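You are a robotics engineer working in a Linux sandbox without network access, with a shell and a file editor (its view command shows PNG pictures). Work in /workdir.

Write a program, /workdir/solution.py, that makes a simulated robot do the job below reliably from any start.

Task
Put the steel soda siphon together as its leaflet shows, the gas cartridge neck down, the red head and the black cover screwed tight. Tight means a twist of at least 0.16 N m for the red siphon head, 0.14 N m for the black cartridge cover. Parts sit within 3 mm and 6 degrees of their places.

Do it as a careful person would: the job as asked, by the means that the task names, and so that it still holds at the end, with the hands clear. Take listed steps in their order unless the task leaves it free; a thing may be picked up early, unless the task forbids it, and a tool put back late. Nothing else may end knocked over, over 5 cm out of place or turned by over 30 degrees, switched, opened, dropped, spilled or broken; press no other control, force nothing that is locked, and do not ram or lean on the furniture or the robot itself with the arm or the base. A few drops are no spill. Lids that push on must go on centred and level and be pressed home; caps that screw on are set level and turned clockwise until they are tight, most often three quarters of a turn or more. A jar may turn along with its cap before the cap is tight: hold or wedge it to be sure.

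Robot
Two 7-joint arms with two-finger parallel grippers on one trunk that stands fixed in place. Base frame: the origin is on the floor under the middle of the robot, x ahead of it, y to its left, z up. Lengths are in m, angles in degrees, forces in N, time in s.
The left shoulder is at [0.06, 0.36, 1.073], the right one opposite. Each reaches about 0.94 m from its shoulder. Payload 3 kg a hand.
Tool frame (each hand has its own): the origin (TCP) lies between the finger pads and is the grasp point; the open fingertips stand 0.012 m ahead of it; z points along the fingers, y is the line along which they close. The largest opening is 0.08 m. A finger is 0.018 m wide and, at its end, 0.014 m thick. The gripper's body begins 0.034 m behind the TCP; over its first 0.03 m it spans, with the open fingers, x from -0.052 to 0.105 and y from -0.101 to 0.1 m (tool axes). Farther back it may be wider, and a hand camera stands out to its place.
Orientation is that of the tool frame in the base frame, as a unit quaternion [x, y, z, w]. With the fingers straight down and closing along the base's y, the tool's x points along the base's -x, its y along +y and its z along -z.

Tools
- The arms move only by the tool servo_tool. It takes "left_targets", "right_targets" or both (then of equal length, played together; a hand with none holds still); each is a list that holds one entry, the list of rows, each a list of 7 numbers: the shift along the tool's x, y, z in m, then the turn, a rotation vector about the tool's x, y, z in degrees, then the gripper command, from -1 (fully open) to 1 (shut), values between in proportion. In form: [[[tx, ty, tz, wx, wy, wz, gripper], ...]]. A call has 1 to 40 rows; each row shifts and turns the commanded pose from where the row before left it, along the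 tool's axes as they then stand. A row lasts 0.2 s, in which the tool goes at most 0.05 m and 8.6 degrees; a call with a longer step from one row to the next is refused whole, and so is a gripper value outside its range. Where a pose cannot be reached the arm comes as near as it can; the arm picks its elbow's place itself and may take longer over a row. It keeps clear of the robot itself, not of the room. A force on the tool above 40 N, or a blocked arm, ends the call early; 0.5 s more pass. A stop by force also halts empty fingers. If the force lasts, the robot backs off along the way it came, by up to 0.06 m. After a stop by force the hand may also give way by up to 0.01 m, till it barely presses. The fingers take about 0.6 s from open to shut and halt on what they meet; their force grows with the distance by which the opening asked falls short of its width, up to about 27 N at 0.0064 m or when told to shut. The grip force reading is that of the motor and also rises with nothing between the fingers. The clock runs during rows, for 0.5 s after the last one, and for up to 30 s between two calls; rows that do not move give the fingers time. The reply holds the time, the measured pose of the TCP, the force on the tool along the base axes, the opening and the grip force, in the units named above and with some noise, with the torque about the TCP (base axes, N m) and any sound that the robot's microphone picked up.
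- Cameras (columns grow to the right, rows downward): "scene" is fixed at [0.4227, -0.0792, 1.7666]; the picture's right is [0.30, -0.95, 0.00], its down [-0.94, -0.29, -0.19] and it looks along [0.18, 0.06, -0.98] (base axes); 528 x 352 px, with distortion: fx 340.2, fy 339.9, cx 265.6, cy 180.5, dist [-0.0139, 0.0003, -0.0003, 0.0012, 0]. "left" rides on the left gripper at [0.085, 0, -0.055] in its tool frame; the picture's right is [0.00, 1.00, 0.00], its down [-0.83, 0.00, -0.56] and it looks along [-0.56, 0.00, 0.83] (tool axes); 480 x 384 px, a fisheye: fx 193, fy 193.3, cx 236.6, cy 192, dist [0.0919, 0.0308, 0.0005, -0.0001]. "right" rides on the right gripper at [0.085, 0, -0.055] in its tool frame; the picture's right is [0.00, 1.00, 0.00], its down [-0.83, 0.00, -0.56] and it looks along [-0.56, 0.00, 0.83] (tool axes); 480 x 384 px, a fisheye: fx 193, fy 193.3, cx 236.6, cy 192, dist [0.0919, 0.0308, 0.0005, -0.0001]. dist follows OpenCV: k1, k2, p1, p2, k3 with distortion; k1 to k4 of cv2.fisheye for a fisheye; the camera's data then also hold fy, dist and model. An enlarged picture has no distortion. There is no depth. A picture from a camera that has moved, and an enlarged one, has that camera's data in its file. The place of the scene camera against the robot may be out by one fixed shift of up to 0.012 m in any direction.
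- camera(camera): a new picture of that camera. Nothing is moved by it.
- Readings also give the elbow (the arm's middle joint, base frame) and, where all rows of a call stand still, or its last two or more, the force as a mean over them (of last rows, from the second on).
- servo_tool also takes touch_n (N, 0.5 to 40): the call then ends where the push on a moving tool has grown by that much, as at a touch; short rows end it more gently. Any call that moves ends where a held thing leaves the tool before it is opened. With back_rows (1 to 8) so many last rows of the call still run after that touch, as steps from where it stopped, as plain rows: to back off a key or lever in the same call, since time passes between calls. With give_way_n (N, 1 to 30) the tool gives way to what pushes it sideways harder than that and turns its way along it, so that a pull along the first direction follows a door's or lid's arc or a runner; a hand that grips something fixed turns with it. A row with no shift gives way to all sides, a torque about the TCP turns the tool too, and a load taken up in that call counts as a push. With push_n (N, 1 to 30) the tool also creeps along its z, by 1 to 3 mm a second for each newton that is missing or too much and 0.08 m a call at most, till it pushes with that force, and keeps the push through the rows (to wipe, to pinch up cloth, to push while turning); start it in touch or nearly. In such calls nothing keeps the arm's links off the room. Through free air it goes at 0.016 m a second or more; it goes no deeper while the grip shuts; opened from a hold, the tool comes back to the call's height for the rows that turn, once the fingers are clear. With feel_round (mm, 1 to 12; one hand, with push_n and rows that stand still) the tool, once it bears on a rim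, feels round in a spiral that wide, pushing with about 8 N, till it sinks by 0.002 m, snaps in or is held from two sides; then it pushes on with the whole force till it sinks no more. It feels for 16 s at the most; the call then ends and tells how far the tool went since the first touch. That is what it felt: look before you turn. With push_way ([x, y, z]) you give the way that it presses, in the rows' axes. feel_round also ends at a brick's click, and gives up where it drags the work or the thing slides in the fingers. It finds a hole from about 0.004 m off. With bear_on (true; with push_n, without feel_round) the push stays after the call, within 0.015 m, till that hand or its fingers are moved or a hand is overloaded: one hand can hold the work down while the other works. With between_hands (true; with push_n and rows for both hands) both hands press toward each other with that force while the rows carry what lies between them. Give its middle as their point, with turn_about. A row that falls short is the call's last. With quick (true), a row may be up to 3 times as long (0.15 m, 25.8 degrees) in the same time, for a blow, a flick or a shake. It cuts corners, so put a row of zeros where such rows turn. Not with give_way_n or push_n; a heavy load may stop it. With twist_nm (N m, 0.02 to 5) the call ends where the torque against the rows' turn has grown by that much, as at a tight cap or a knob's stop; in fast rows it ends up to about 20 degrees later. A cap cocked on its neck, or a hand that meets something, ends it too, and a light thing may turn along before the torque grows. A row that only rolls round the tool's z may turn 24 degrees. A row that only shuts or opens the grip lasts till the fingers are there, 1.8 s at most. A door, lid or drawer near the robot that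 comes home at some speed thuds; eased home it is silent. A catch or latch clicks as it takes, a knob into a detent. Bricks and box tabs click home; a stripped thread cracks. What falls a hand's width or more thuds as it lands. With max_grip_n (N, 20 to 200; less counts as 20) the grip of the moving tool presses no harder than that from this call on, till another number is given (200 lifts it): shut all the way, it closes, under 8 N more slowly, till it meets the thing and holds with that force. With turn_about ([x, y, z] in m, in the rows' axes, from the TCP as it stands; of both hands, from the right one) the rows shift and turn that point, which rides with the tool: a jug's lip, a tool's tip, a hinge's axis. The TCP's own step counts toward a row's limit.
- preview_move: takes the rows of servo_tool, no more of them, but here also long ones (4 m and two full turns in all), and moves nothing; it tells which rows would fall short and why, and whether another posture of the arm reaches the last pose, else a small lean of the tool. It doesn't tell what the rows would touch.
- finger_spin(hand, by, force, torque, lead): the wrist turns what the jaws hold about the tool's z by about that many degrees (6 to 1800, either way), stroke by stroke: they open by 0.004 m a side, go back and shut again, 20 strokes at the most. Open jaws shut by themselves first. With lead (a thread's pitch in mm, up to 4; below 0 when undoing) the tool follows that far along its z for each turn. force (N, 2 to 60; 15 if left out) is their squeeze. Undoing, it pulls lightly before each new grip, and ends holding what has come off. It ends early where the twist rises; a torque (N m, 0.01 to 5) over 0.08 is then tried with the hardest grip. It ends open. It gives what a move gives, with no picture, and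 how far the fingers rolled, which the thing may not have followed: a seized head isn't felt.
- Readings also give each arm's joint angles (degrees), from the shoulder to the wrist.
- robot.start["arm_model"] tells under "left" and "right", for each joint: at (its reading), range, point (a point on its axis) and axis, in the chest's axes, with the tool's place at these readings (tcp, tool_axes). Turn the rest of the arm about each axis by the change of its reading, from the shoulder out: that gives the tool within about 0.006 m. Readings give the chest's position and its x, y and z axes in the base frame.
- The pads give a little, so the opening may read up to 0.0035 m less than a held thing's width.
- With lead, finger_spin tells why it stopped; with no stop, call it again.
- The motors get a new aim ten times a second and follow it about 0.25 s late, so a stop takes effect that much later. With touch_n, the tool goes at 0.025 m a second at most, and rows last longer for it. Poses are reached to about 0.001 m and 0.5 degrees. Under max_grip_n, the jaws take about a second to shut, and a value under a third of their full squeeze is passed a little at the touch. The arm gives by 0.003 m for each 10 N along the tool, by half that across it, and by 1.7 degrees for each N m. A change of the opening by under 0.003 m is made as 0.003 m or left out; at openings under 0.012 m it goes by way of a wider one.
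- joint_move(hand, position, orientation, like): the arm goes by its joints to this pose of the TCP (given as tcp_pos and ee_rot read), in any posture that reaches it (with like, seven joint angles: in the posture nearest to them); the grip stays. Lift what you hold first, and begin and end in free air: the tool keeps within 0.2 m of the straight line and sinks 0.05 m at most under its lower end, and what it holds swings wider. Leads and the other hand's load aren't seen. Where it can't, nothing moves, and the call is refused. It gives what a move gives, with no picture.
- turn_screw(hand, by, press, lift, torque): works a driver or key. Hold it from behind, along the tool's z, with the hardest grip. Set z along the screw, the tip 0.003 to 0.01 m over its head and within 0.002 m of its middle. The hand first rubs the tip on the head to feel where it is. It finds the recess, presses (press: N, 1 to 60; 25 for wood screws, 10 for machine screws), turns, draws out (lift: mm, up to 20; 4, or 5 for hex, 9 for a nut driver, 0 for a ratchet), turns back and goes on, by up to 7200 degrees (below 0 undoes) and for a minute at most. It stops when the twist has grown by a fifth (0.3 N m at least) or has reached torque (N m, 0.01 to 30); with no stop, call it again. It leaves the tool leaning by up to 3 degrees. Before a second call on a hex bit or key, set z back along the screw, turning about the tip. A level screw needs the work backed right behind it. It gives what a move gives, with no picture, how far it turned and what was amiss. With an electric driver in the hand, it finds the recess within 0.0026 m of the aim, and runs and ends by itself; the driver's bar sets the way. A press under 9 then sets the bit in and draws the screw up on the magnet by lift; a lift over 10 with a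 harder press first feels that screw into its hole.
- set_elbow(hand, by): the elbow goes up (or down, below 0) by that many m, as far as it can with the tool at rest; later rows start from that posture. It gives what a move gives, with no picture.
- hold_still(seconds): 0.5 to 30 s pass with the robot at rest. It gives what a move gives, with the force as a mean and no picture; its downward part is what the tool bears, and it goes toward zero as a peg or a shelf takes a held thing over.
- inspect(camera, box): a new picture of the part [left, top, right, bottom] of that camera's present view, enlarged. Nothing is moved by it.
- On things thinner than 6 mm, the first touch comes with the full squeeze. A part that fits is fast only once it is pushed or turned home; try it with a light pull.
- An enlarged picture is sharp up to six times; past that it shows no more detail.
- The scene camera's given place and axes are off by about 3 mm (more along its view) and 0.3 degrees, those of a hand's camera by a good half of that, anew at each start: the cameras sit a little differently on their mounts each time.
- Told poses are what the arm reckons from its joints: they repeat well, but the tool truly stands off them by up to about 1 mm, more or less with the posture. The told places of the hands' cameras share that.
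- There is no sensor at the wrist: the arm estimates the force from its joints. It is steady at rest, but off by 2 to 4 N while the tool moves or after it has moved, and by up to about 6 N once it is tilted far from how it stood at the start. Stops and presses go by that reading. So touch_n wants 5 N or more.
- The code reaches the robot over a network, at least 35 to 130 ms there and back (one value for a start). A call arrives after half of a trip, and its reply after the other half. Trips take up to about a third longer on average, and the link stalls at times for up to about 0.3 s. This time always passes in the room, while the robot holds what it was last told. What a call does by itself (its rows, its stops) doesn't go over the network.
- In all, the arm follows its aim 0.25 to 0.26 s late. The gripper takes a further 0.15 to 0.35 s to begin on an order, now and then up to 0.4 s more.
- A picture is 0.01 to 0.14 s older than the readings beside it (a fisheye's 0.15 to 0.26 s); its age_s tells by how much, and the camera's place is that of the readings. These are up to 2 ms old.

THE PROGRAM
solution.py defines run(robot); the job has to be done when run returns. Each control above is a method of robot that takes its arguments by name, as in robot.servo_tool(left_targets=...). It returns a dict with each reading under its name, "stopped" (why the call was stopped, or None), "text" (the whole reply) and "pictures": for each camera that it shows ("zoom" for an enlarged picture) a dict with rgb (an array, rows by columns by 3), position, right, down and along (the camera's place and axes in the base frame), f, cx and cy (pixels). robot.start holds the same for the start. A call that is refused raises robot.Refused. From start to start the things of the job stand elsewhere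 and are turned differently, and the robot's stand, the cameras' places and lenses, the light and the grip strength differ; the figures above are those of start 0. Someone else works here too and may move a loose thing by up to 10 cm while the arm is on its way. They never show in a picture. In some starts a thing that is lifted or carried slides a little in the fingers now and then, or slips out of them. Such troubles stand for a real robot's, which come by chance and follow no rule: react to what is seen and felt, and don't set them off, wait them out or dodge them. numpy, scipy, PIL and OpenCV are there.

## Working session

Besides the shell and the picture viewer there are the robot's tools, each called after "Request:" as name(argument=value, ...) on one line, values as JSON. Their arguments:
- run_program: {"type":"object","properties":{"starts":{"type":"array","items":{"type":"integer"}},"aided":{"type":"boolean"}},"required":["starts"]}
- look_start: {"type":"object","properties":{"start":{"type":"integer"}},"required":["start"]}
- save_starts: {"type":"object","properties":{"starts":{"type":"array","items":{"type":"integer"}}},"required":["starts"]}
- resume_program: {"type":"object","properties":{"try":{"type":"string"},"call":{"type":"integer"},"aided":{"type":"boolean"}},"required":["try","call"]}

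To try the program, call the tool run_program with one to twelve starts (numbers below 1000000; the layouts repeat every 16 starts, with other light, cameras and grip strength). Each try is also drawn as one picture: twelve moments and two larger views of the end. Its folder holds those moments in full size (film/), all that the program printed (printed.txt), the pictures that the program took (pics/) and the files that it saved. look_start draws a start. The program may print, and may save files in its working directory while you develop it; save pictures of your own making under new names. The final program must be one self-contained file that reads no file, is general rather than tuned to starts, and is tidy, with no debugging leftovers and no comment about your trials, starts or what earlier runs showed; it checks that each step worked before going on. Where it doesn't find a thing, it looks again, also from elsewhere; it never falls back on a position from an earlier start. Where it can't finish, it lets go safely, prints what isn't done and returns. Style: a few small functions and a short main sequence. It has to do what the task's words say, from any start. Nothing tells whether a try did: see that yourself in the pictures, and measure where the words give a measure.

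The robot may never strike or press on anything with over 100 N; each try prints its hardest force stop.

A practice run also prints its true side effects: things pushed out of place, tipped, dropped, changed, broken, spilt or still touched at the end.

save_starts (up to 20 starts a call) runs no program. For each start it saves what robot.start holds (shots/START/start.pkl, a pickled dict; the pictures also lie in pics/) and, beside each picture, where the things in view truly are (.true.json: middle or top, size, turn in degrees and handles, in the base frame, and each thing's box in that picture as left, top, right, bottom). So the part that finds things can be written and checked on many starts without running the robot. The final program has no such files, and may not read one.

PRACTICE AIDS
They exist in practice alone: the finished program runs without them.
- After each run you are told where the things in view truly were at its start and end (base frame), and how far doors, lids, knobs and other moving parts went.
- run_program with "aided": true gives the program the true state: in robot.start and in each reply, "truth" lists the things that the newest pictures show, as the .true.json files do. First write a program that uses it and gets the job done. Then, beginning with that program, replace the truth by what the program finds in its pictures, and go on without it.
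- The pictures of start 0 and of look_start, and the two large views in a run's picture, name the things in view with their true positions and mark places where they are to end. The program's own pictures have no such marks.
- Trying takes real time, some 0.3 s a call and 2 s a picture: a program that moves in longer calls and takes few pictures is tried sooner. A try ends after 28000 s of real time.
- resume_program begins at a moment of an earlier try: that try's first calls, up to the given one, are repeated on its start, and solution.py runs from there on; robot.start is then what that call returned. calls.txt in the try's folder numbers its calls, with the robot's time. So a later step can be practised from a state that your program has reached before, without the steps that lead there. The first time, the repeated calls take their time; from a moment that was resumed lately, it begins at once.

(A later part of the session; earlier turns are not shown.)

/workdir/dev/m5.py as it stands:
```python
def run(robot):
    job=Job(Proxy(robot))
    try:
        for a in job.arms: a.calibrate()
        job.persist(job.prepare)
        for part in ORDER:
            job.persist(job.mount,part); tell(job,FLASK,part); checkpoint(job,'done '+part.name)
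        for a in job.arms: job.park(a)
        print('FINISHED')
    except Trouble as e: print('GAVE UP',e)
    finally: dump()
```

```bash
cd /workdir; wc -l src/*.py dev/aided.py dev/m5.py; cat src/a_geom.py src/b_parts.py
```

```text
   95 src/a_geom.py
  114 src/b_parts.py
  115 src/c_see.py
  146 src/d_arm.py
  113 src/e_move.py
  117 src/f_survey.py
  225 src/g_plan.py
  396 src/h_job.py
   72 dev/aided.py
   11 dev/m5.py
 1404 total
"""Puts the steel soda siphon together in the order of its leaflet."""
import itertools
from collections import namedtuple

import cv2
import numpy as np
from scipy import ndimage
from scipy.spatial.transform import Rotation

X, Y, UP = np.eye(3)
TABLE = 0.74


class Trouble(Exception):
    """A step that did not work."""


# ---------------------------------------------------------------- geometry

def unit(v):
    return v / np.maximum(np.linalg.norm(v, axis=-1, keepdims=True), 1e-12)


def heading(degrees):
    return turn(UP, degrees)[:3, 0]


def angle(a, b):
    return np.degrees(np.arccos(np.clip(unit(a) @ unit(b), -1, 1)))


def shift(*xyz):
    pose = np.eye(4)
    pose[:3, 3] = np.ravel(xyz)
    return pose


def turn(axis, degrees):
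    pose = np.eye(4)
    pose[:3, :3] = Rotation.from_rotvec(degrees * np.asarray(axis), degrees=True).as_matrix()
    return pose


def spins(step):
    return np.array([turn(UP, degrees) for degrees in range(0, 360, step)])


def frame(origin, z, x=(0.8, 0.5, 0.3)):
    """The pose at origin with this z axis and its x axis as near to x as can be."""
    pose = shift(origin)
    y = unit(np.cross(z, x))
    pose[:3, :3] = np.column_stack([np.cross(y, unit(z)), y, unit(z)])
    return pose


def apply(pose, points):
    return points @ np.swapaxes(pose[..., :3, :3], -1, -2) + pose[..., None, :3, 3]


inverse = np.linalg.inv
Thing = namedtuple("Thing", "part pose")


class Block(namedtuple("Block", "pose half radius", defaults=[0])):
    """A box, widened by radius round its z axis."""

    def distance(self, points):
        local = np.abs((points - self.pose[:3, 3]) @ self.pose[:3, :3]) - self.half
        side = np.hypot(np.maximum(local[..., 0], 0), np.maximum(local[..., 1], 0)) - self.radius
        return np.hypot(np.maximum(side, 0), np.maximum(local[..., 2], 0))

    def corners(self):
        box = np.array(list(itertools.product((1, -1), repeat=3))) * self.half
        return apply(self.pose, np.vstack([box + self.radius * heading(yaw) for yaw in range(0, 360, 30)]))


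def rod(low, high, radius):
    return Block(shift(0, 0, (low + high) / 2), (0, 0, (high - low) / 2), radius)


def hull(things, margin=0.0):
    return [Block(pose @ block.pose, block.half, block.radius + margin) for part, pose in things for block in part.hull]


def outline(things):
    return np.vstack([block.corners() for block in hull(things)])


def lying(pose):
    return abs(pose[2, 2]) < 0.7


def middle(thing):
    return apply(thing.pose, np.array([[0, 0, thing.part.length / 2]]))[0]


# ---------------------------------------------------------------- the parts

class Part:
    """A round part. Its frame has the origin in the middle of its lower end, z up its axis."""

    def __init__(self, name, profile, marks, seat=0, floor=0, width=0, span=0, play=0, hung=0, tight=0.0):
        self.name = name
        self.marks = [(colour, rod(*np.array(sizes) / 1000)) for colour, *sizes in marks]   # its coloured stretches
        self.hung = hung / 1000      # height of its lower end over the table, in the tube holder
        self.seat = seat / 1000      # height of its place over the flask's foot
        self.floor = floor / 1000    # the fingers stay above this height on the part
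        self.width = width / 1000    # what the jaws then hold
        self.span = span / 1000      # the opening with which the fingertips press on its top
        self.play = play / 1000      # how far over its place it may rest before it is pressed or screwed home
        self.tight = tight           # the twist that it is screwed on with
        self.profile = np.reshape(profile, (-1, 2)) / 1000   # (radius, height), anticlockwise round the section
        self.radius, self.length = self.profile.max(0)
        walls = [(max(r0, r1), z1) for (r0, z0), (r1, z1) in zip(self.profile, self.profile[1:]) if z1 > z0]
        self.hull = [rod(0, z, r) for r, z in walls if not any(wide >= r and high > z for wide, high in walls)]
        section = cv2.fillPoly(np.zeros((1700, 420), np.uint8), [np.int32(self.profile * 1e4).round() + 5], 1)
        section[:, :7] = section[:, 7:8]
        self.section = cv2.erode(section, np.ones((5, 5), np.uint8)) > 0

    def contains(self, points):
        column = np.clip(np.hypot(points[..., 0], points[..., 1]) * 1e4 + 5.5, 0, 419).astype(int)
        return self.section[np.clip(points[..., 2] * 1e4 + 5.5, 0, 1699).astype(int), column]

    def spheres(self):
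        return np.array([[0, 0, z, rod.radius] for rod in self.hull for z in np.linspace(
            0.3 * rod.radius, 2 * rod.half[2] - 0.3 * rod.radius, int(2 * rod.half[2] / rod.radius) + 1)])

    def stances(self):
        """The poses in which it may rest with its middle over a point of the table."""
        r, z = (self.profile - [0, self.length / 2]).T
        height, tilt = min(((r * heading(t)[0] + z * heading(t)[1]).max(), t) for t in range(-10, 11))
        fallen = shift(0, 0, height) @ turn(Y, 90 + tilt) @ shift(0, 0, -self.length / 2)
        return ([shift(0, 0, z) for z in {0, self.hung}] + [shift(0, 0, self.length) @ turn(Y, 180)] * (self is SLEEVE)
                + [spin @ fallen for spin in spins(6) if self not in (FLASK, GASKET)])

    def edges(self, eye, spacing):
        """Points on the rims and outlines that face the eye, and the way each edge runs."""
        runs = np.roll(self.profile, -1, 0) - self.profile
        normals = unit(runs[:, ::-1] * [1, -1])
        far, bearing = np.hypot(*eye[:2]), np.arctan2(eye[1], eye[0])
        found = []
        for (r, z), (dr, dz), normal, before in zip(self.profile, runs, normals, np.roll(normals, 1, 0)):
            a = np.linspace(0, 2 * np.pi, max(int(2 * np.pi * r / spacing), 32 * (r > 0)), endpoint=False)
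            front = np.stack([far * np.cos(a - bearing) - r, 0 * a + eye[2] - z], 1) @ np.stack([normal, before], 1) > 0
            a = a[front.any(1) if normal @ before < 0.8 else front[:, 0] != front[:, 1]]
            found.append(np.stack([r * np.cos(a), r * np.sin(a), z + 0 * a, -np.sin(a), np.cos(a), 0 * a], 1))
            if dz > 0 and abs(graze := (r - normal[1] * (eye[2] - z) / normal[0]) / far) < 1:
                for a in bearing + np.arccos(graze) * np.array([-1, 1]):
                    start, run = np.array([[r], [dr]]) * [np.cos(a), np.sin(a), 0] + np.outer([z, dz], UP)
                    shares = np.linspace(0, 1, 2 * min(round(np.hypot(dr, dz) / spacing), 24) + 1)[1::2]
                    found.append(np.array([[*start + s * run, *unit(run)] for s in shares]).reshape(-1, 6))
        return np.hsplit(np.vstack(found), 2)


FLASK = Part("flask", [40, 0, 40, 10, 30.2, 17, 30.2, 99.4, 30.3, 99.4, 30.3, 105.2, 30.2, 105.2, 30.2, 127.4, 26.6, 139,
                       15.5, 149, 15.5, 164, 14.5, 165, 12, 165, 10.9, 164, 10.9, 1],
             [("steel", 125, 145, 26), ("red", 99, 105, 30), ("black", 0, 14, 40)], floor=150, width=31)
SLEEVE = Part("white sleeve", [7.3, 0, 8.8, 0, 10.4, 4, 10.4, 40, 14.8, 40, 14.8, 48, 8.9, 48, 7.3, 46],
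              [("white", 40, 48, 15)], seat=125, floor=41.5, width=29.5, span=17, play=15, hung=100)
TUBE = Part("blue riser tube", [0, 0, 3.5, 0, 3.5, 116, 6.6, 120, 6.6, 125, 14.8, 125, 14.8, 128, 6.5, 128, 6.5, 137.5,
                                5, 139, 0, 139],
            [("blue", 123, 130, 14), ("blue", 0, 113, 3.4)], seat=48, floor=129.5, width=13, play=15, hung=15)
GASKET = Part("gasket", [8.1, 0, 14.8, 0, 14.8, 8, 8.1, 8, 7, 7, 7, 1],
              [("black", 0, 8, 15)], seat=176, floor=1.5, width=29.5, span=17, play=12)
HEAD = Part("red head", [17.6, 0, 21, 0, 21, 39, 17.4, 42, 12.3, 42, 12.3, 63, 10.9, 64, 10.9, 42, 0, 42, 0, 31,
                         16.2, 31, 16.2, 1.4],
            [("red", 0, 42, 21), ("steel", 44, 64, 12)], seat=153, floor=44.5, width=24.5, span=17, play=11, tight=0.16)
HEAD.hull.append(rod(0, 0.039, 0.05))   # the spout and the lever
VALVE = Part("brass valve", [0, 0, 7.5, 0, 8.9, 1.6, 8.9, 32, 6.9, 32, 4.7, 28, 4.7, 16, 0, 16],
             [("brass", 0, 32, 9)], seat=195, floor=23.5, width=18, span=12, play=15)
CARTRIDGE = Part("gas cartridge", [0, 0, 3, 0, 4.1, 1, 4.1, 17, 8.9, 28, 8.9, 57, 3, 66, 0, 66],
                 [("steel", 48, 66, 8)], seat=207.5, floor=38, width=18, play=15.5)
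COVER = Part("black cover", [13.8, 0, 16, 0, 16, 68, 15, 73.6, 7.7, 78, 0, 78, 0, 73, 12.6, 73, 12.6, 1.3],
             [("black", 0, 78, 16)], seat=205, floor=48, width=32, play=9, tight=0.14)
CAPPED = [("red", rod(0.153, 0.195, 0.021)), FLASK.marks[-1]]   # the flask's colours once the head is on
ORDER = [SLEEVE, TUBE, GASKET, HEAD, VALVE, CARTRIDGE, COVER]


class Holder:
    """The wooden stand in which the sleeve and the tube hang."""
    name, length, floor, width = "tube holder", 0.14, 0.126, 0.044
    hull = [Block(shift(0, 0, 0.006), (0.065, 0.04, 0.006)), Block(shift(0, 0, 0.07), (0.056, 0.022, 0.07))]
    marks = [("orange", hull[0]), ("orange", Block(shift(0, 0, 0.138), (0.055, 0.022, 0.002)))]

    def contains(self, points):
        return np.any([block.distance(points) == 0 for block in self.hull], 0)

    def spheres(self):
        return np.array([[x, 0, 0.04, 0.046] for x in (-0.03, 0, 0.03)])

    def stances(self):
        return spins(3)[:60]


HOLDER = Holder()


class Fingers:
    """The sharp edges of the wide open fingers, in the tool's frame."""
    length = 0.02
    LINES = np.array([[9, 49.1, -4.5, 9, 49.1, 7.5], [9, 54.2, -4.5, 9, 54.2, 7.5], [9, 41.5, 9.5, 9, 48, 9.5],
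                      [9, 41, -5.4, 9, 47, -5.4], [-9, 41, -5.4, -9, 47, -5.4]]) / 1000

    def contains(self, points):
        return np.zeros(points.shape[:-1], bool)

    def edges(self, eye, spacing):
        starts, ends = np.hsplit(np.vstack([self.LINES, self.LINES * [1, -1, 1, 1, -1, 1]]), 2)
        return np.linspace(starts, ends, 12).reshape(-1, 3), np.tile(unit(ends - starts), (12, 1))
```

```bash
cd /workdir; cat src/g_plan.py
```

```text
# ---------------------------------------------------------------- planning

BACK = 0.06                                 # how far before a grasp the hand stops to look
WRIST = np.array([[0, 0, -0.25, 0.075]])
TOP = Block(shift(0.9, 0, TABLE - 0.1), (0.44, 0.7, 0.1))
Visit = namedtuple("Visit", "cost arm held way path")


def opening(part):
    return part.width + 0.018


def grasp(part, lean, depth=0.0035):
    """The part in the tool's frame, when the tool leans that far from the part's axis."""
    half_pad = 0.009 * np.abs(heading(lean)).sum()
    return Thing(part, inverse(shift(0, 0, part.floor + half_pad) @ turn(Y, 180 - lean) @ shift(0, 0, -depth)))


def grasps(thing):
    """The ways to hold a resting thing, each with a cost."""
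    part, depths = thing.part, (0.0035, 0.007) if lying(thing.pose) else (0.0035,)
    found = [(200 * (depth - 0.0035) + 0.005 * max(lean - 30, 0) + 0.02 * (lean + 90) * (part is GASKET), grasp(part, lean, depth))
             for lean in range(-90, 91, 15) for depth in depths]
    other_end = [(cost + 0.2, Thing(part, held.pose @ shift(0, 0, part.length + 0.005 * (part is SLEEVE)) @ turn(Y, 180)))
                 for cost, held in found]
    return other_end if thing.pose[2, 2] < -0.7 else found + other_end * (part is COVER and lying(thing.pose))


def mountable(held):
    """Whether the camera sees both the part's slant and the siphon when the part is brought to it in this grasp."""
    lean = np.degrees(np.arctan2(-held.pose[0, 2], -held.pose[2, 2]))
    return -98 < lean < 68 and abs(lean + 58) > 8


def rolls(thing):
    """The thing's pose turned about its own axis, in the ways that fingers can follow."""
    if not lying(thing.pose):
        return thing.pose @ spins(180 if thing.part is HOLDER else 15)
    level = frame(thing.pose[:3, 3], thing.pose[:3, 2], UP)
    return level @ np.array([turn(UP, half + roll) for half in (0, 180) for roll in (-16, -8, 0, 8, 16)])


def lifted(poses, spheres, ceiling):
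    """The tool poses, raised till hand and wrist are clear above the ceiling."""
    balls = carried(poses, np.vstack([spheres, WRIST]))
    out = poses.copy()
    out[..., 2, 3] += np.maximum(ceiling + 0.025 - (balls[..., 2] - balls[..., 3]).min(-1), 0)
    return out


def approaches(poses, skew, held, ceiling):
    """For each grasp pose: the way that the empty hand comes down to it and that the loaded hand goes up."""
    poses[:, :3, :3] = turn(UP, skew)[:3, :3] @ poses[:, :3, :3]
    gap, hover = opening(held.part), poses @ shift(0, 0, -BACK)
    empty, loaded = lifted(hover, hand_spheres(gap), ceiling), lifted(poses, hand_spheres(gap, held), ceiling)
    return np.stack([empty, (empty + hover) / 2, hover, poses, (poses + loaded) / 2, loaded], 1)


def swept(visit):
    """Spheres round the hand and the arm, at each pose of a visit."""
    hand = carried(visit.way, hand_spheres(opening(visit.held.part)))
    return np.concatenate([hand, visit.arm.chain.spheres(visit.path)], 1)


def cheapest(options):
    return min(options, key=lambda option: option[0], default=None)


class World:
    """What is known of the table, and the plans that follow from it."""

    def __init__(self, arms):
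        self.arms = arms
        self.places = {}     # the poses of the flask, the holder and the loose parts
        self.mounted = []    # the parts on the flask
        self.high = 0.0      # how far the last of them still stands over its place
        self.borrowed = np.zeros(3)   # how far the holder has been moved out of the way
        self.chance, self.whim = np.random.default_rng(0), 0.0   # after a mishap, plans vary by this much cost
        self.clutter = Block(shift(1.1, 0, 0.8), (0.2, 1, 0.25))   # till it is seen: all that may stand at the back

    def group(self, part, pose, mounted=None):
        """The thing at that pose, with all that is mounted on it."""
        riders = (self.mounted if mounted is None else mounted) if part is FLASK else []
        return [Thing(part, pose)] + [Thing(rider, pose @ shift(0, 0, rider.seat + self.high * (rider is riders[-1])))
                                      for rider in riders]

    def siphon(self):
        return self.group(FLASK, self.places[FLASK])

    def things(self, *but):
        return [thing for place in self.places.items() for thing in self.group(*place) if thing.part not in but]

    def seat(self, part):
        return Thing(part, self.places[FLASK] @ shift(0, 0, part.seat))

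    def ceiling(self):
        return max([0.91] + [block.corners()[:, 2].max() for block in hull(self.things())])

    def room(self, arm, things):
        return [TOP, self.clutter, *hull(things, 0.004), *arm.other.blocks(arm.other.rest)]

    def visits(self, arms, holds, thing, obstacles, skew=0):
        """All the ways for these arms to come to the thing with one of these grasps, cheapest first."""
        poses, ceiling, found = rolls(thing), self.ceiling(), []
        ways = np.vstack([approaches(poses @ inverse(held.pose), skew, held, ceiling) for cost, held in holds])
        for arm in arms:
            paths, costs = arm.chain.follow(ways, hand_spheres(opening(thing.part)), self.room(arm, obstacles))
            costs += np.repeat([cost for cost, held in holds], len(poses)) + 0.6 * (1 + ways[:, 3, 2, 2])
            costs += self.whim * self.chance.random(len(costs))
            found += [Visit(costs[k], arm, holds[k // len(poses)][1], ways[k], paths[k]) for k in np.flatnonzero(costs < np.inf)]
        return sorted(found, key=lambda visit: visit.cost)

    def picks(self, thing, obstacles=None):
        """The ways to take a thing. Where need be, the jaws come askew to a lying one and turn it as they shut."""
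        obstacles = self.things(thing.part) if obstacles is None else obstacles
        for skew in (0, 12, -12, 24, -24)[:5 if lying(thing.pose) else 1]:
            if found := self.visits(self.arms, grasps(thing), thing, obstacles, skew):
                break
        return found

    def delivery(self, arm, held, start):
        """The best way to bring a held part from the posture start to its place on the siphon, if there is one."""
        def carrying(visit):
            passed = arm.chain.links(np.linspace(start, visit.path[-1], 9))[2][:, :3, 3]
            return np.abs(visit.path[-1] - start).max() / 200 + 1.5 * self.exposed(passed).mean()

        goal = Thing(held.part, shift(0.003 * UP) @ self.seat(held.part).pose)
        return cheapest(visit._replace(cost=visit.cost + carrying(visit))
                        for visit in self.visits([arm], [(0, held)], goal, self.things(held.part)))

    def direct(self, thing):
        """The best way to take the thing such that it can be mounted in that grasp, if there is one."""
        options, tried = [], set()
        for pick in self.picks(thing):
            if options and pick.cost + 0.6 > cheapest(options).cost:
                break
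            if mountable(pick.held) and (pick.arm, id(pick.held)) not in tried:
                tried.add((pick.arm, id(pick.held)))
                if delivery := self.delivery(pick.arm, pick.held, pick.path[-1]):
                    options.append(pick._replace(cost=pick.cost + delivery.cost))
        return cheapest(options)

    def space(self, things, height):
        """For each cell: how far it is from the table's edge and from all that is higher than height."""
        taken = ~self.clutter.table | (self.clutter.heights > height)
        for block in hull(things):
            if block.corners()[:, 2].max() > TABLE + height:
                taken = cv2.fillConvexPoly(np.uint8(taken), cv2.convexHull(np.int32(cells(block.corners())[:, ::-1])), 1) > 0
        return ndimage.distance_transform_edt(~taken, CELL)

    def exposed(self, points):
        """A cost for places near the table's edge or beyond it."""
        return np.exp(-lookup(self.clutter.inland, points) / 0.06)

    def awkward(self, points):
        """A cost for places on the table that the arms reach badly or that lie near its edge."""
        near, far = np.sort([np.linalg.norm((points - arm.chain.points[0])[..., :2], axis=-1) for arm in self.arms], 0)
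        return np.exp((near - 0.76) / 0.02) + np.exp((far - 0.82) / 0.04) + 2 * self.exposed(points)

    def rests(self, part):
        """Roomy places to lay a part down."""
        space = self.space(self.things(part), 0)
        tall = self.space(self.things(part), 0.05)
        costs = self.awkward(GRID) - 20 * np.minimum(tall, 0.16) - 20 * np.minimum(space, 0.08) + 99 * (space < 0.05)
        for _ in range(3):
            spot = GRID.reshape(-1, 3)[costs.argmin()]
            costs[np.linalg.norm(GRID - spot, axis=2) < 0.06] = np.inf
            standing = [np.eye(4)] if part not in (TUBE, CARTRIDGE) else []
            for stance in standing + list(filter(lying, part.stances()))[::6]:
                yield Thing(part, shift(spot) @ stance)

    def wishes(self, part, mover, count):
        """The costs and the swept spheres of the best ways to take a part, were the mover not there."""
        index = ORDER.index(part)
        later = [Thing(p, self.places[p]) for p in ORDER[index + 1:] if p in self.places]
        picks = self.picks(Thing(part, self.places[part]), later)
        if picks:
            other = FLASK if mover is HOLDER else HOLDER
            spheres = np.array([swept(pick) for pick in picks])
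            costs = np.minimum(crowding(hull(self.group(other, self.places[other], ORDER[:index]), 0.004), spheres).max(1), 4)
            costs += [pick.cost + 1.5 * (not mountable(pick.held)) for pick in picks]
            best = costs.argsort()[:count]
            yield ORDER[:index], costs[best], spheres[best, 1:5]

    def lifts(self, mover, steps):
        """For each step: how high the mover has to be lifted on its straight way, or 0 where it cannot go."""
        discs = carried(self.places[mover], mover.spheres())
        others = self.things(mover, *(self.mounted if mover is FLASK else []))
        if mover is FLASK:
            others.append(Thing(HOLDER, shift(-self.borrowed) @ self.places[HOLDER]))
        lines = discs[:, :3] + np.linspace(0, steps, 25)[..., None, :]
        gaps = [(lookup(self.space(others, height), lines) - discs[:, 3]).min(-1) for height in (0, 0.044)]
        low, high = [gap.min(0) > np.minimum(gap[0] - 0.002, 0.008) for gap in gaps]
        return np.where(low, 0.012, 0.054) * high * (gaps[0][-1] > (0.015 if mover is FLASK else 0.002))

    def shoves(self, mover):
        """Better places for the flask or the holder, with room to take the loose parts: (step, lift), best first."""
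        parts = [part for part in ORDER if part in self.places][:1 if mover is HOLDER else None]
        wishes = [wish for part in parts for wish in self.wishes(part, mover, 150 if part is parts[0] else 40)]

        def hindrance(step):
            pose = shift(step) @ self.places[mover]
            gaps = [costs + crowding(hull(self.group(mover, pose, mounted), 0.006), spheres).max(1) for mounted, costs, spheres in wishes]
            return sum(min(gap.min(), 12) for gap in gaps) + self.awkward(pose[:3, 3]) / (1 if mover is FLASK else 4)

        ticks = np.arange(-0.4, 0.41, 0.02)
        steps = np.array([(x, y, 0) for x in ticks for y in ticks if 0.01 < np.hypot(x, y) < (0.4 if mover is FLASK else 0.2)])
        now, toil = hindrance(np.zeros(3)), 1.5 if mover is FLASK else 15
        found = [(hindrance(step) + 1 + toil * np.linalg.norm(step) + 2 * (lift > 0.02), step, lift)
                 for step, lift in zip(steps, self.lifts(mover, steps)) if lift]
        print("  shoves", mover.name, "now", round(now, 1), "best", cheapest(found), len(found))  #DEV
        return [(step, lift) for cost, step, lift in sorted(found, key=lambda option: option[0]) if cost < now]

    def carry(self, mover, shoves):
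        """The visit, the step and the lift for the first of these shoves that an arm can do, if there is one."""
        handle = self.seat(HEAD) if mover is FLASK and HEAD in self.mounted else Thing(mover, self.places[mover])
        picks = self.picks(handle)[:24] if shoves else []
        for (step, lift), pick in itertools.product(shoves[:12], picks):
            way = np.array([shift(share * step + lift * UP) @ pick.way[3] for share in np.linspace(0, 1, 6)]
                           + [shift(step) @ pose for pose in pick.way[3::-1]])
            room = self.room(pick.arm, self.things(mover, *(self.mounted if mover is FLASK else [])))
            if pick.arm.chain.follow(way[None], hand_spheres(opening(handle.part)), room, pick.path[3:4])[1][0] < pick.cost + 2:
                return pick, step, lift
```

```bash
cd /workdir; cat src/h_job.py
```

```text
# ---------------------------------------------------------------- the job

Lookout = namedtuple("Lookout", "arm q view")
PUSH = 24


class Job:
    """The robot's work: looking, moving and the steps of the leaflet."""

    def __init__(self, robot):
        self.robot = robot
        self.arms = left, right = Arm(robot, "left"), Arm(robot, "right")
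        left.other, right.other = right, left
        self.world = World(self.arms)
        self.surveys = 0

    # moving about

    def rise(self, arm):
        high = lifted(arm.pose, arm.spheres(), self.world.ceiling())
        if high[2, 3] - arm.pose[2, 3] > 0.01:
            arm.move(high, speed=0.08)

    def travel(self, arm, q):
        """Takes the arm up and over everything on the table to the posture q."""
        self.rise(arm)
        layer = Block(shift(0.9, 0, 0), (0.44, 0.6, self.world.ceiling() - 0.01))
        arm.travel(q, [layer, self.world.clutter, *arm.other.blocks(arm.other.q)])

    def park(self, arm):
        if arm.away_from(arm.rest):
            self.travel(arm, arm.rest)

    def approach(self, visit):
        """Brings the open hand to where it looks at the thing."""
        self.park(visit.arm.other)
        self.travel(visit.arm, visit.path[0])
        visit.arm.jaws(opening(visit.held.part))
        visit.arm.move(visit.way[2], speed=0.08)
        return visit.arm

    # looking

    def lookout(self, arm, x, y):
        eye, aim = np.array([x, 0.03 - y * arm.chain.inward, 1.14]), (0.71, 0.03 - 0.05 * arm.chain.inward, TABLE)
        poses = frame(eye, aim - eye) @ spins(20) @ turn(Y, 14) @ shift(-CAMERA[:3, 3])
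        poses = lifted(poses, arm.spheres(), self.world.ceiling() + 0.02)
        paths, costs = arm.chain.follow(poses[:, None], arm.spheres(), [TOP, self.world.clutter, *arm.other.blocks(arm.other.q)])
        if costs.min() < np.inf:
            self.travel(arm, paths[costs.argmin(), 0])
        if not arm.held:
            arm.jaws(0.08)
        arm.read(self.robot.hold_still(seconds=0.5))
        return Lookout(arm, arm.q, View(self.robot.camera(camera=arm.name)["pictures"][arm.name], arm.offset, arm.gap))

    def peer(self, lookouts, points, known):
        """An enlarged picture of the points from the one of these lookouts where least is in the way."""
        arm, q, _ = min(lookouts, key=lambda at: at.view.hidden(points, known).mean() + 0.15 * at.arm.away_from(at.q))
        if arm.away_from(q):
            self.travel(arm, q)
        return arm.look(points, 0.02)

    def find(self, survey, lookouts, part, known):
        """The first of the survey's candidates that enlarged pictures bear out."""
        marks = CAPPED if part is FLASK and HEAD in self.world.mounted else part.marks
        for pose in survey.candidates(part, marks):
            if part is HOLDER:
                return pose
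            things = self.world.group(part, pose)
            views = [self.peer(lookouts[k::2], outline(things[:1]), known) for k in (0, 1)]
            pose, support = settle(views, things, 5, known)
            print("  find", part.name, round(survey.score, 2), round(support, 2))  #DEV
            if support > 0.5:
                return pose

    def survey(self):
        """Finds the flask, the holder and all loose parts; each time from other lookouts."""
        world, held = self.world, [arm.held.part for arm in self.arms if arm.held]
        arms = sorted(self.arms, key=lambda arm: abs(arm.pose[1, 3]))
        aside = (0.2, 0.25, 0.18)[self.surveys % 3]
        lookouts = [self.lookout(arm, x, aside) for x in (0.56, 0.86)[::(-1) ** self.surveys] for arm in arms]
        self.surveys += 1
        survey, places, known = Survey([at.view for at in lookouts], [at.arm.load(at.view.tool) for at in lookouts]), {}, []
        for part in (HOLDER, SLEEVE, TUBE, FLASK, HEAD, COVER, VALVE, GASKET, CARTRIDGE):
            if part not in world.mounted + held:
                if (pose := self.find(survey, lookouts, part, known)) is None:
                    raise Trouble(f"the {part.name} is not to be seen")
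                places[part] = pose
                known += world.group(part, pose)
                survey.strike(known if FLASK in places else [])
        world.places, world.clutter = places, Clutter(survey)
        surveyed(self, survey)  #DEV

    def see_load(self, arm):
        """Looks how the part sits in the hand."""
        view = arm.look(outline(arm.load(arm.pose)), 0.008)
        part, pose = arm.held
        squeezed = view.tool @ np.diag([1, (arm.gap + 0.0007) / part.width if part is GASKET else 1, 1, 1])
        fits = [fit(view, [Thing(part, squeezed @ pose)], view.tool, (slide, 0.4, slide, 0.5, swing, 0.5))
                for slide, swing in ((2, 0.3), (3, 4), (7, 12))]
        print("  load", [(round(f[1], 2), round(angle(f[0][0].pose[:3, 2], (view.tool @ arm.held.pose)[:3, 2]), 1), (middle(f[0][0]) - middle(arm.load(view.tool)[0])) * 1000) for f in fits])  #DEV
        (seen,), support = next(found for found in fits if found[1] > max(other[1] for other in fits) - 0.04)
        if support < 0.45 or not arm.holds(part):
            raise Trouble(f"the {part.name} does not sit in the hand as it should")
        x, _, z, origin = (inverse(view.tool) @ seen.pose)[:3].T
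        arm.held = Thing(part, frame(origin, z, x))

    def summit(self):
        """The siphon as it stands, and its uppermost stretch."""
        siphon = self.world.siphon()
        top = outline(siphon)[:, 2].max() - TABLE
        return siphon, rod(top - 0.035, top, 0.018)._replace(pose=siphon[0].pose @ shift(0, 0, top - 0.0175))

    def vantage(self, arm):
        """The nearest pose from which the camera looks past its load at the top of the siphon."""
        siphon, summit = self.summit()
        rim = apply(summit.pose, 0.012 * spins(20)[:, :3, 0] + 0.0185 * UP)
        steps = np.array(list(itertools.product(*[np.arange(-0.12, 0.121, 0.03)] * 2, (0, 0.03, 0.06))))
        poses = np.array([shift(step) @ arm.pose for step in steps])
        costs = arm.chain.follow(poses[:, None], arm.spheres(), self.world.room(arm, self.world.things()), arm.q[None])[1]
        for k in np.flatnonzero(costs < np.inf):
            view = View(arm.lens.lens, arm.offset, arm.gap, poses[k])
            ray = summit.pose[:3, 3] - view.eye
            costs[k] = (0.1 * costs[k] + 3 * view.hidden(np.vstack([rim, summit.corners()]), arm.load(poses[k])).mean()
                        + np.linalg.norm(steps[k]) + 4 * (ray @ ray) / max(-ray[2], 0.001) + (angle(ray, view.pose[:3, 2]) / 60) ** 4)
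        print("  vantage", steps[costs.argmin()], round(costs.min(), 2))  #DEV
        return poses[costs.argmin()]

    def see_siphon(self, arm):
        """Looks where the siphon stands, in this arm's own reckoning."""
        siphon, summit = self.summit()
        view = arm.look(summit.corners(), 0.01)
        seen, support = fit(view, siphon, summit.pose, (4, 4, 0.7, 0.01, 0.01, 0.01), arm.load(view.tool))
        if support < 0.35:
            raise Trouble("the siphon is not where it was")
        self.world.places[FLASK] = shift(*(arm.pose @ inverse(view.tool) @ seen[0].pose)[:2, 3], TABLE)

    # taking and setting down

    def grip(self, arm, part):
        arm.jaws(0, max_grip_n=20 if part is GASKET else 200)
        print("  gap", arm.gap, arm.reply[arm.name + "_gripper_force"])  #DEV
        if not arm.holds(part):
            raise Trouble(f"the fingers did not close on the {part.name}")

    def reach(self, arm, pose):
        """Feels its way from the look to a grasp pose."""
        arm.move(pose @ shift(0, 0, -0.035), pose, speed=0.025, touch_n=8)
        if np.linalg.norm(arm.pose[:3, 3] - pose[:3, 3]) > 0.004:
            raise Trouble("the fingers met something on the way")

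    def take(self, visit):
        """Goes to a resting thing, looks at it closely and grips it."""
        arm, part, pose = self.approach(visit), visit.held.part, visit.way[3]
        if part in self.world.mounted or part is FLASK:
            before = self.world.places[FLASK]
            self.see_siphon(arm)
            pose = shift((self.world.places[FLASK] - before)[:3, 3]) @ pose
        elif part is not HOLDER:
            thing = Thing(part, self.world.places[part])
            view = arm.look(outline([thing]))
            seen, support = settle([view], [thing], 4, self.world.things(part))
            if support < 0.45 or seen[:3, 2] @ thing.pose[:3, 2] < 0:
                raise Trouble(f"the {part.name} is not where it was")
            pose = shift(arm.pose[:3, 3] - view.tool[:3, 3]) @ seen @ inverse(thing.pose) @ pose
        self.reach(arm, pose)
        self.grip(arm, part)
        return arm

    def pick(self, visit):
        arm = self.take(visit)
        arm.held = visit.held
        del self.world.places[arm.held.part]
        arm.move(shift(0.02 * UP) @ arm.pose, speed=0.04)
        self.rise(arm)
        self.see_load(arm)
        return arm

    def lower(self, arm, pose):
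        """Feels its way down to just below the pose; returns how far above it the hand has stopped."""
        start = arm.pose[2, 3] - pose[2, 3]
        for height in np.linspace(start, -0.004, int(start / 0.06) + 2)[1:]:
            arm.move(shift(height * UP) @ pose, speed=0.02, touch_n=7)
            if arm.stopped:
                break
        return arm.pose[2, 3] - pose[2, 3]

    def release(self, arm, part):
        arm.jaws(opening(part))
        arm.held = None
        arm.move(arm.pose @ shift(0, 0, -BACK), speed=0.05)

    def put_down(self, arm):
        """Lays the held part on the table, if it can where it is easily taken up again."""
        part, options = arm.held.part, []
        for rest in self.world.rests(part):
            if visit := cheapest(self.world.visits([arm], [(0, arm.held)], Thing(part, shift(0.002 * UP) @ rest.pose), self.world.things())):
                onward = self.world.direct(rest)
                options.append((visit.cost + (onward.cost if onward else 20), visit, rest))
        if not options:
            raise Trouble(f"no room to lay the {part.name} down")
        cost, visit, rest = cheapest(options)
        print("  put down", middle(rest), rest.pose[:3, 2], round(cost, 2))  #DEV
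        self.travel(arm, visit.path[-1])
        arm.move(shift(0.025 * UP) @ visit.way[3], speed=0.06)
        self.see_load(arm)
        self.lower(arm, arm.aligned(rest.pose))
        self.release(arm, part)
        self.world.places[part] = rest.pose

    def shove(self, mover):
        """Carries the flask or the holder low over the table to a better place, if there is one."""
        plan = self.world.carry(mover, [part for part in ORDER if part in self.world.places])
        if plan:
            visit, step, lift = plan
            print("shove", mover.name, visit.arm.name, step, lift, round(visit.cost, 2))  #DEV
            arm = self.take(visit)
            start = arm.pose
            arm.move(shift(lift * UP) @ start, speed=0.03)
            arm.move(shift(step + lift * UP) @ start, speed=0.05)
            self.lower(arm, shift(step) @ start)
            self.world.places[mover] = shift(step) @ self.world.places[mover]
            self.release(arm, visit.held.part)
        return plan

    def fetch(self, part):
        """Takes the part in a grasp in which it can be mounted; for that it may have to move things about first."""
        world = self.world
        for _ in range(4):
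            thing = Thing(part, world.places[part])
            if visit := world.direct(thing):
                print("fetch", part.name, visit.arm.name, "lean", round(-np.degrees(np.arctan2(visit.held.pose[0, 2], -visit.held.pose[2, 2]))), round(visit.cost, 2))  #DEV
                return self.pick(visit)
            if picks := world.picks(thing):
                print("aside", part.name, picks[0].arm.name, round(picks[0].cost, 2))  #DEV
                self.put_down(self.pick(picks[0]))
            elif not (self.shove(HOLDER) or self.shove(FLASK)):
                break
        raise Trouble(f"no way to take the {part.name}")

    # the leaflet's steps

    def place(self, arm):
        """Sets the held part on the siphon."""
        part, world = arm.held.part, self.world
        if not (mountable(arm.held) and (visit := world.delivery(arm, arm.held))):
            self.put_down(arm)
            raise Trouble(f"the {part.name} has to be taken afresh")
        self.park(arm.other)
        self.travel(arm, visit.path[-1])
        arm.move(self.vantage(arm), speed=0.08)
        self.see_siphon(arm)
        above = self.summit()[1].corners()[:, 2].max() - TABLE - part.seat + 0.012
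        hover = arm.aligned(shift(above * UP) @ world.seat(part).pose)
        arm.move(shift(*hover[:2, 3] - arm.pose[:2, 3], 0) @ arm.pose, hover, speed=0.06)
        self.see_load(arm)
        pose = arm.aligned(world.seat(part).pose)
        arm.move(shift((above - 0.005) * UP) @ pose, speed=0.02)
        high = self.lower(arm, pose)
        print("  set at", round(high * 1000, 1), (arm.pose - pose)[:2, 3] * 1000, bool(arm.stopped))  #DEV
        if high > part.play + 0.002:
            raise Trouble(f"the {part.name} does not go in")
        self.release(arm, part)
        world.mounted.append(part)
        world.high = max(high, 0)

    def over(self, part):
        """Brings a hand straight over the part on the siphon."""
        visits = self.world.visits(self.arms, [(0, grasp(part, 0))], self.world.siphon()[-1], self.world.things(part))
        if not visits:
            raise Trouble(f"the {part.name} is out of reach")
        return self.approach(min(visits, key=lambda visit: visit.cost + np.abs(visit.path[0] - visit.arm.q).max() / 150))

    def plumb(self, arm, height):
        """The pose with the tool straight down over the siphon, at this height over the table."""
        return frame(self.world.places[FLASK][:3, 3] + height * UP, -UP, arm.pose[:3, 0])

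    def see_top(self, arm):
        """Looks where the part that was set last stands, and how high; tells whether it sits level."""
        world = self.world
        part, pose = thing = world.siphon()[-1]
        view = arm.look(apply(pose, np.outer([max(part.length - 0.04, 0), part.length], UP)), part.radius + 0.01)
        (seen,), support = fit(view, [thing], shift(middle(thing)), (4, 4, 2.5, 0.7, 0.7, 0.01), world.things(part))
        top = apply(arm.pose @ inverse(view.tool) @ seen.pose, np.array([[0, 0, part.length]]))[0]
        print("  top", round(support, 2), (top - apply(pose, np.array([[0, 0, part.length]]))[0]) * 1000, round(angle(seen.pose[:3, 2], UP), 1))  #DEV
        if support > 0.4:
            world.places[FLASK] = shift(*top[:2], TABLE)
            world.high = float(np.clip(top[2] - part.length - part.seat - TABLE, 0, part.play))
        return support > 0.4

    def pinch(self, arm, part):
        """Goes straight down over the part on the siphon and grips it."""
        height = self.world.high + part.seat + max(part.floor + 0.0125, part.length - 0.016)
        self.reach(arm, self.plumb(arm, height))
        self.grip(arm, part)

    def unhand(self, arm, part):
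        arm.jaws(opening(part))
        arm.move(self.plumb(arm, self.world.high + part.seat + part.length + BACK), speed=0.05)

    def centre(self, arm, part):
        """Finds the part on the siphon; one that sits askew is pinched straight from two sides."""
        if self.see_top(arm):
            return
        self.see_siphon(arm)
        for _ in range(2):
            arm.servo([[0, 0, 0, 0, 0, 15 * np.sign(np.subtract(*arm.spare_turn()))]] * 6)
            self.world.mounted.pop()   # unless the fingers find it there, it has fallen off
            self.pinch(arm, part)
            self.world.mounted.append(part)
            self.unhand(arm, part)
        if not self.see_top(arm):
            raise Trouble(f"the {part.name} sits askew")

    def screw(self, arm, part):
        """Turns the part clockwise stroke by stroke, pressing down so that the flask stays still, till it is tight."""
        stops = 0
        for twist in [0.28] * 7 + [part.tight + 0.05] * 4:
            arm.servo([[0, 0, 0, 0, 0, -18]] * int(max(arm.spare_turn()[1] - 25, 18) / 18))
            self.centre(arm, part)
            self.pinch(arm, part)
            arm.push(PUSH)
            start, spare = arm.pose[2, 3], arm.spare_turn()[0]  #DEV
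            arm.servo([[0, 0, 0, 0, 0, 9]] * int(min(arm.spare_turn()[0] - 20, 290) / 9), push_n=PUSH, twist_nm=twist)
            print("  stroke", round(spare - arm.spare_turn()[0]), round((start - arm.pose[2, 3]) * 1000, 1), arm.reply[arm.name + "_torque"][2], bool(arm.stopped))  #DEV
            stops = stops + 1 if arm.stopped and "torque grew" in arm.stopped else 0
            arm.push(1)
            self.unhand(arm, part)
            if stops == 2:
                return
        raise Trouble(f"the {part.name} does not get tight")

    def press(self, arm, part):
        """Presses the part home with the fingertips, and feels whether it sits at its height."""
        world = self.world
        for _ in range(3):
            self.centre(arm, part)
            home = self.plumb(arm, part.seat + part.length + 0.012)
            arm.move(shift((world.high + 0.012) * UP) @ home, speed=0.05)
            arm.jaws(part.span)
            self.lower(arm, home)
            for force in (15, 28, 30):
                arm.push(force)
                world.high = arm.pose[2, 3] - home[2, 3]
                print("  press", force, round(world.high * 1000, 1), arm.reply[arm.name + "_force"])  #DEV
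                if force > 15 and world.high < 0.002:
                    break
            arm.push(1)
            arm.move(shift((world.high + 0.02) * UP) @ home, speed=0.05)
            self.unhand(arm, part)
            if abs(world.high) < 0.0028:
                world.high = 0
                return
        raise Trouble(f"the {part.name} sits {1000 * world.high:.0f} mm off its height")

    def mount(self, part):
        if part not in self.world.mounted:
            self.place(next((arm for arm in self.arms if arm.held), None) or self.fetch(part))
            checkpoint(self, "set " + part.name)  #DEV
        arm = self.over(part)
        if part.tight:
            self.screw(arm, part)
        self.press(arm, part)

    # trouble

    def steady(self, arm):
        """After a step that went wrong: sees what the hand still holds, and takes it clear."""
        arm.read(self.robot.hold_still(seconds=0.5))
        if arm.held and not arm.holds(arm.held.part):
            arm.held = None
        if not arm.held and arm.pose[2, 3] < self.world.ceiling() + 0.02:
            arm.jaws(min(arm.gap + 0.016, 0.08) if arm.grip > -1 else 0.08)
            arm.move(arm.pose @ shift(0, 0, -0.04), speed=0.04, touch_n=15)
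        self.rise(arm)

    def persist(self, step, *arguments):
        """Does a step; where it goes wrong, looks over the table again and tries anew."""
        for attempt in range(4):
            try:
                if attempt:
                    for arm in self.arms:
                        self.steady(arm)
                    self.prepare()
                return step(*arguments)
            except Trouble as trouble:
                print("Trouble:", trouble)
                last = trouble
        raise last

    def prepare(self):
        self.survey()
        if not any(arm.held for arm in self.arms) and len(self.world.places) > 2:
            self.shove(FLASK)
```

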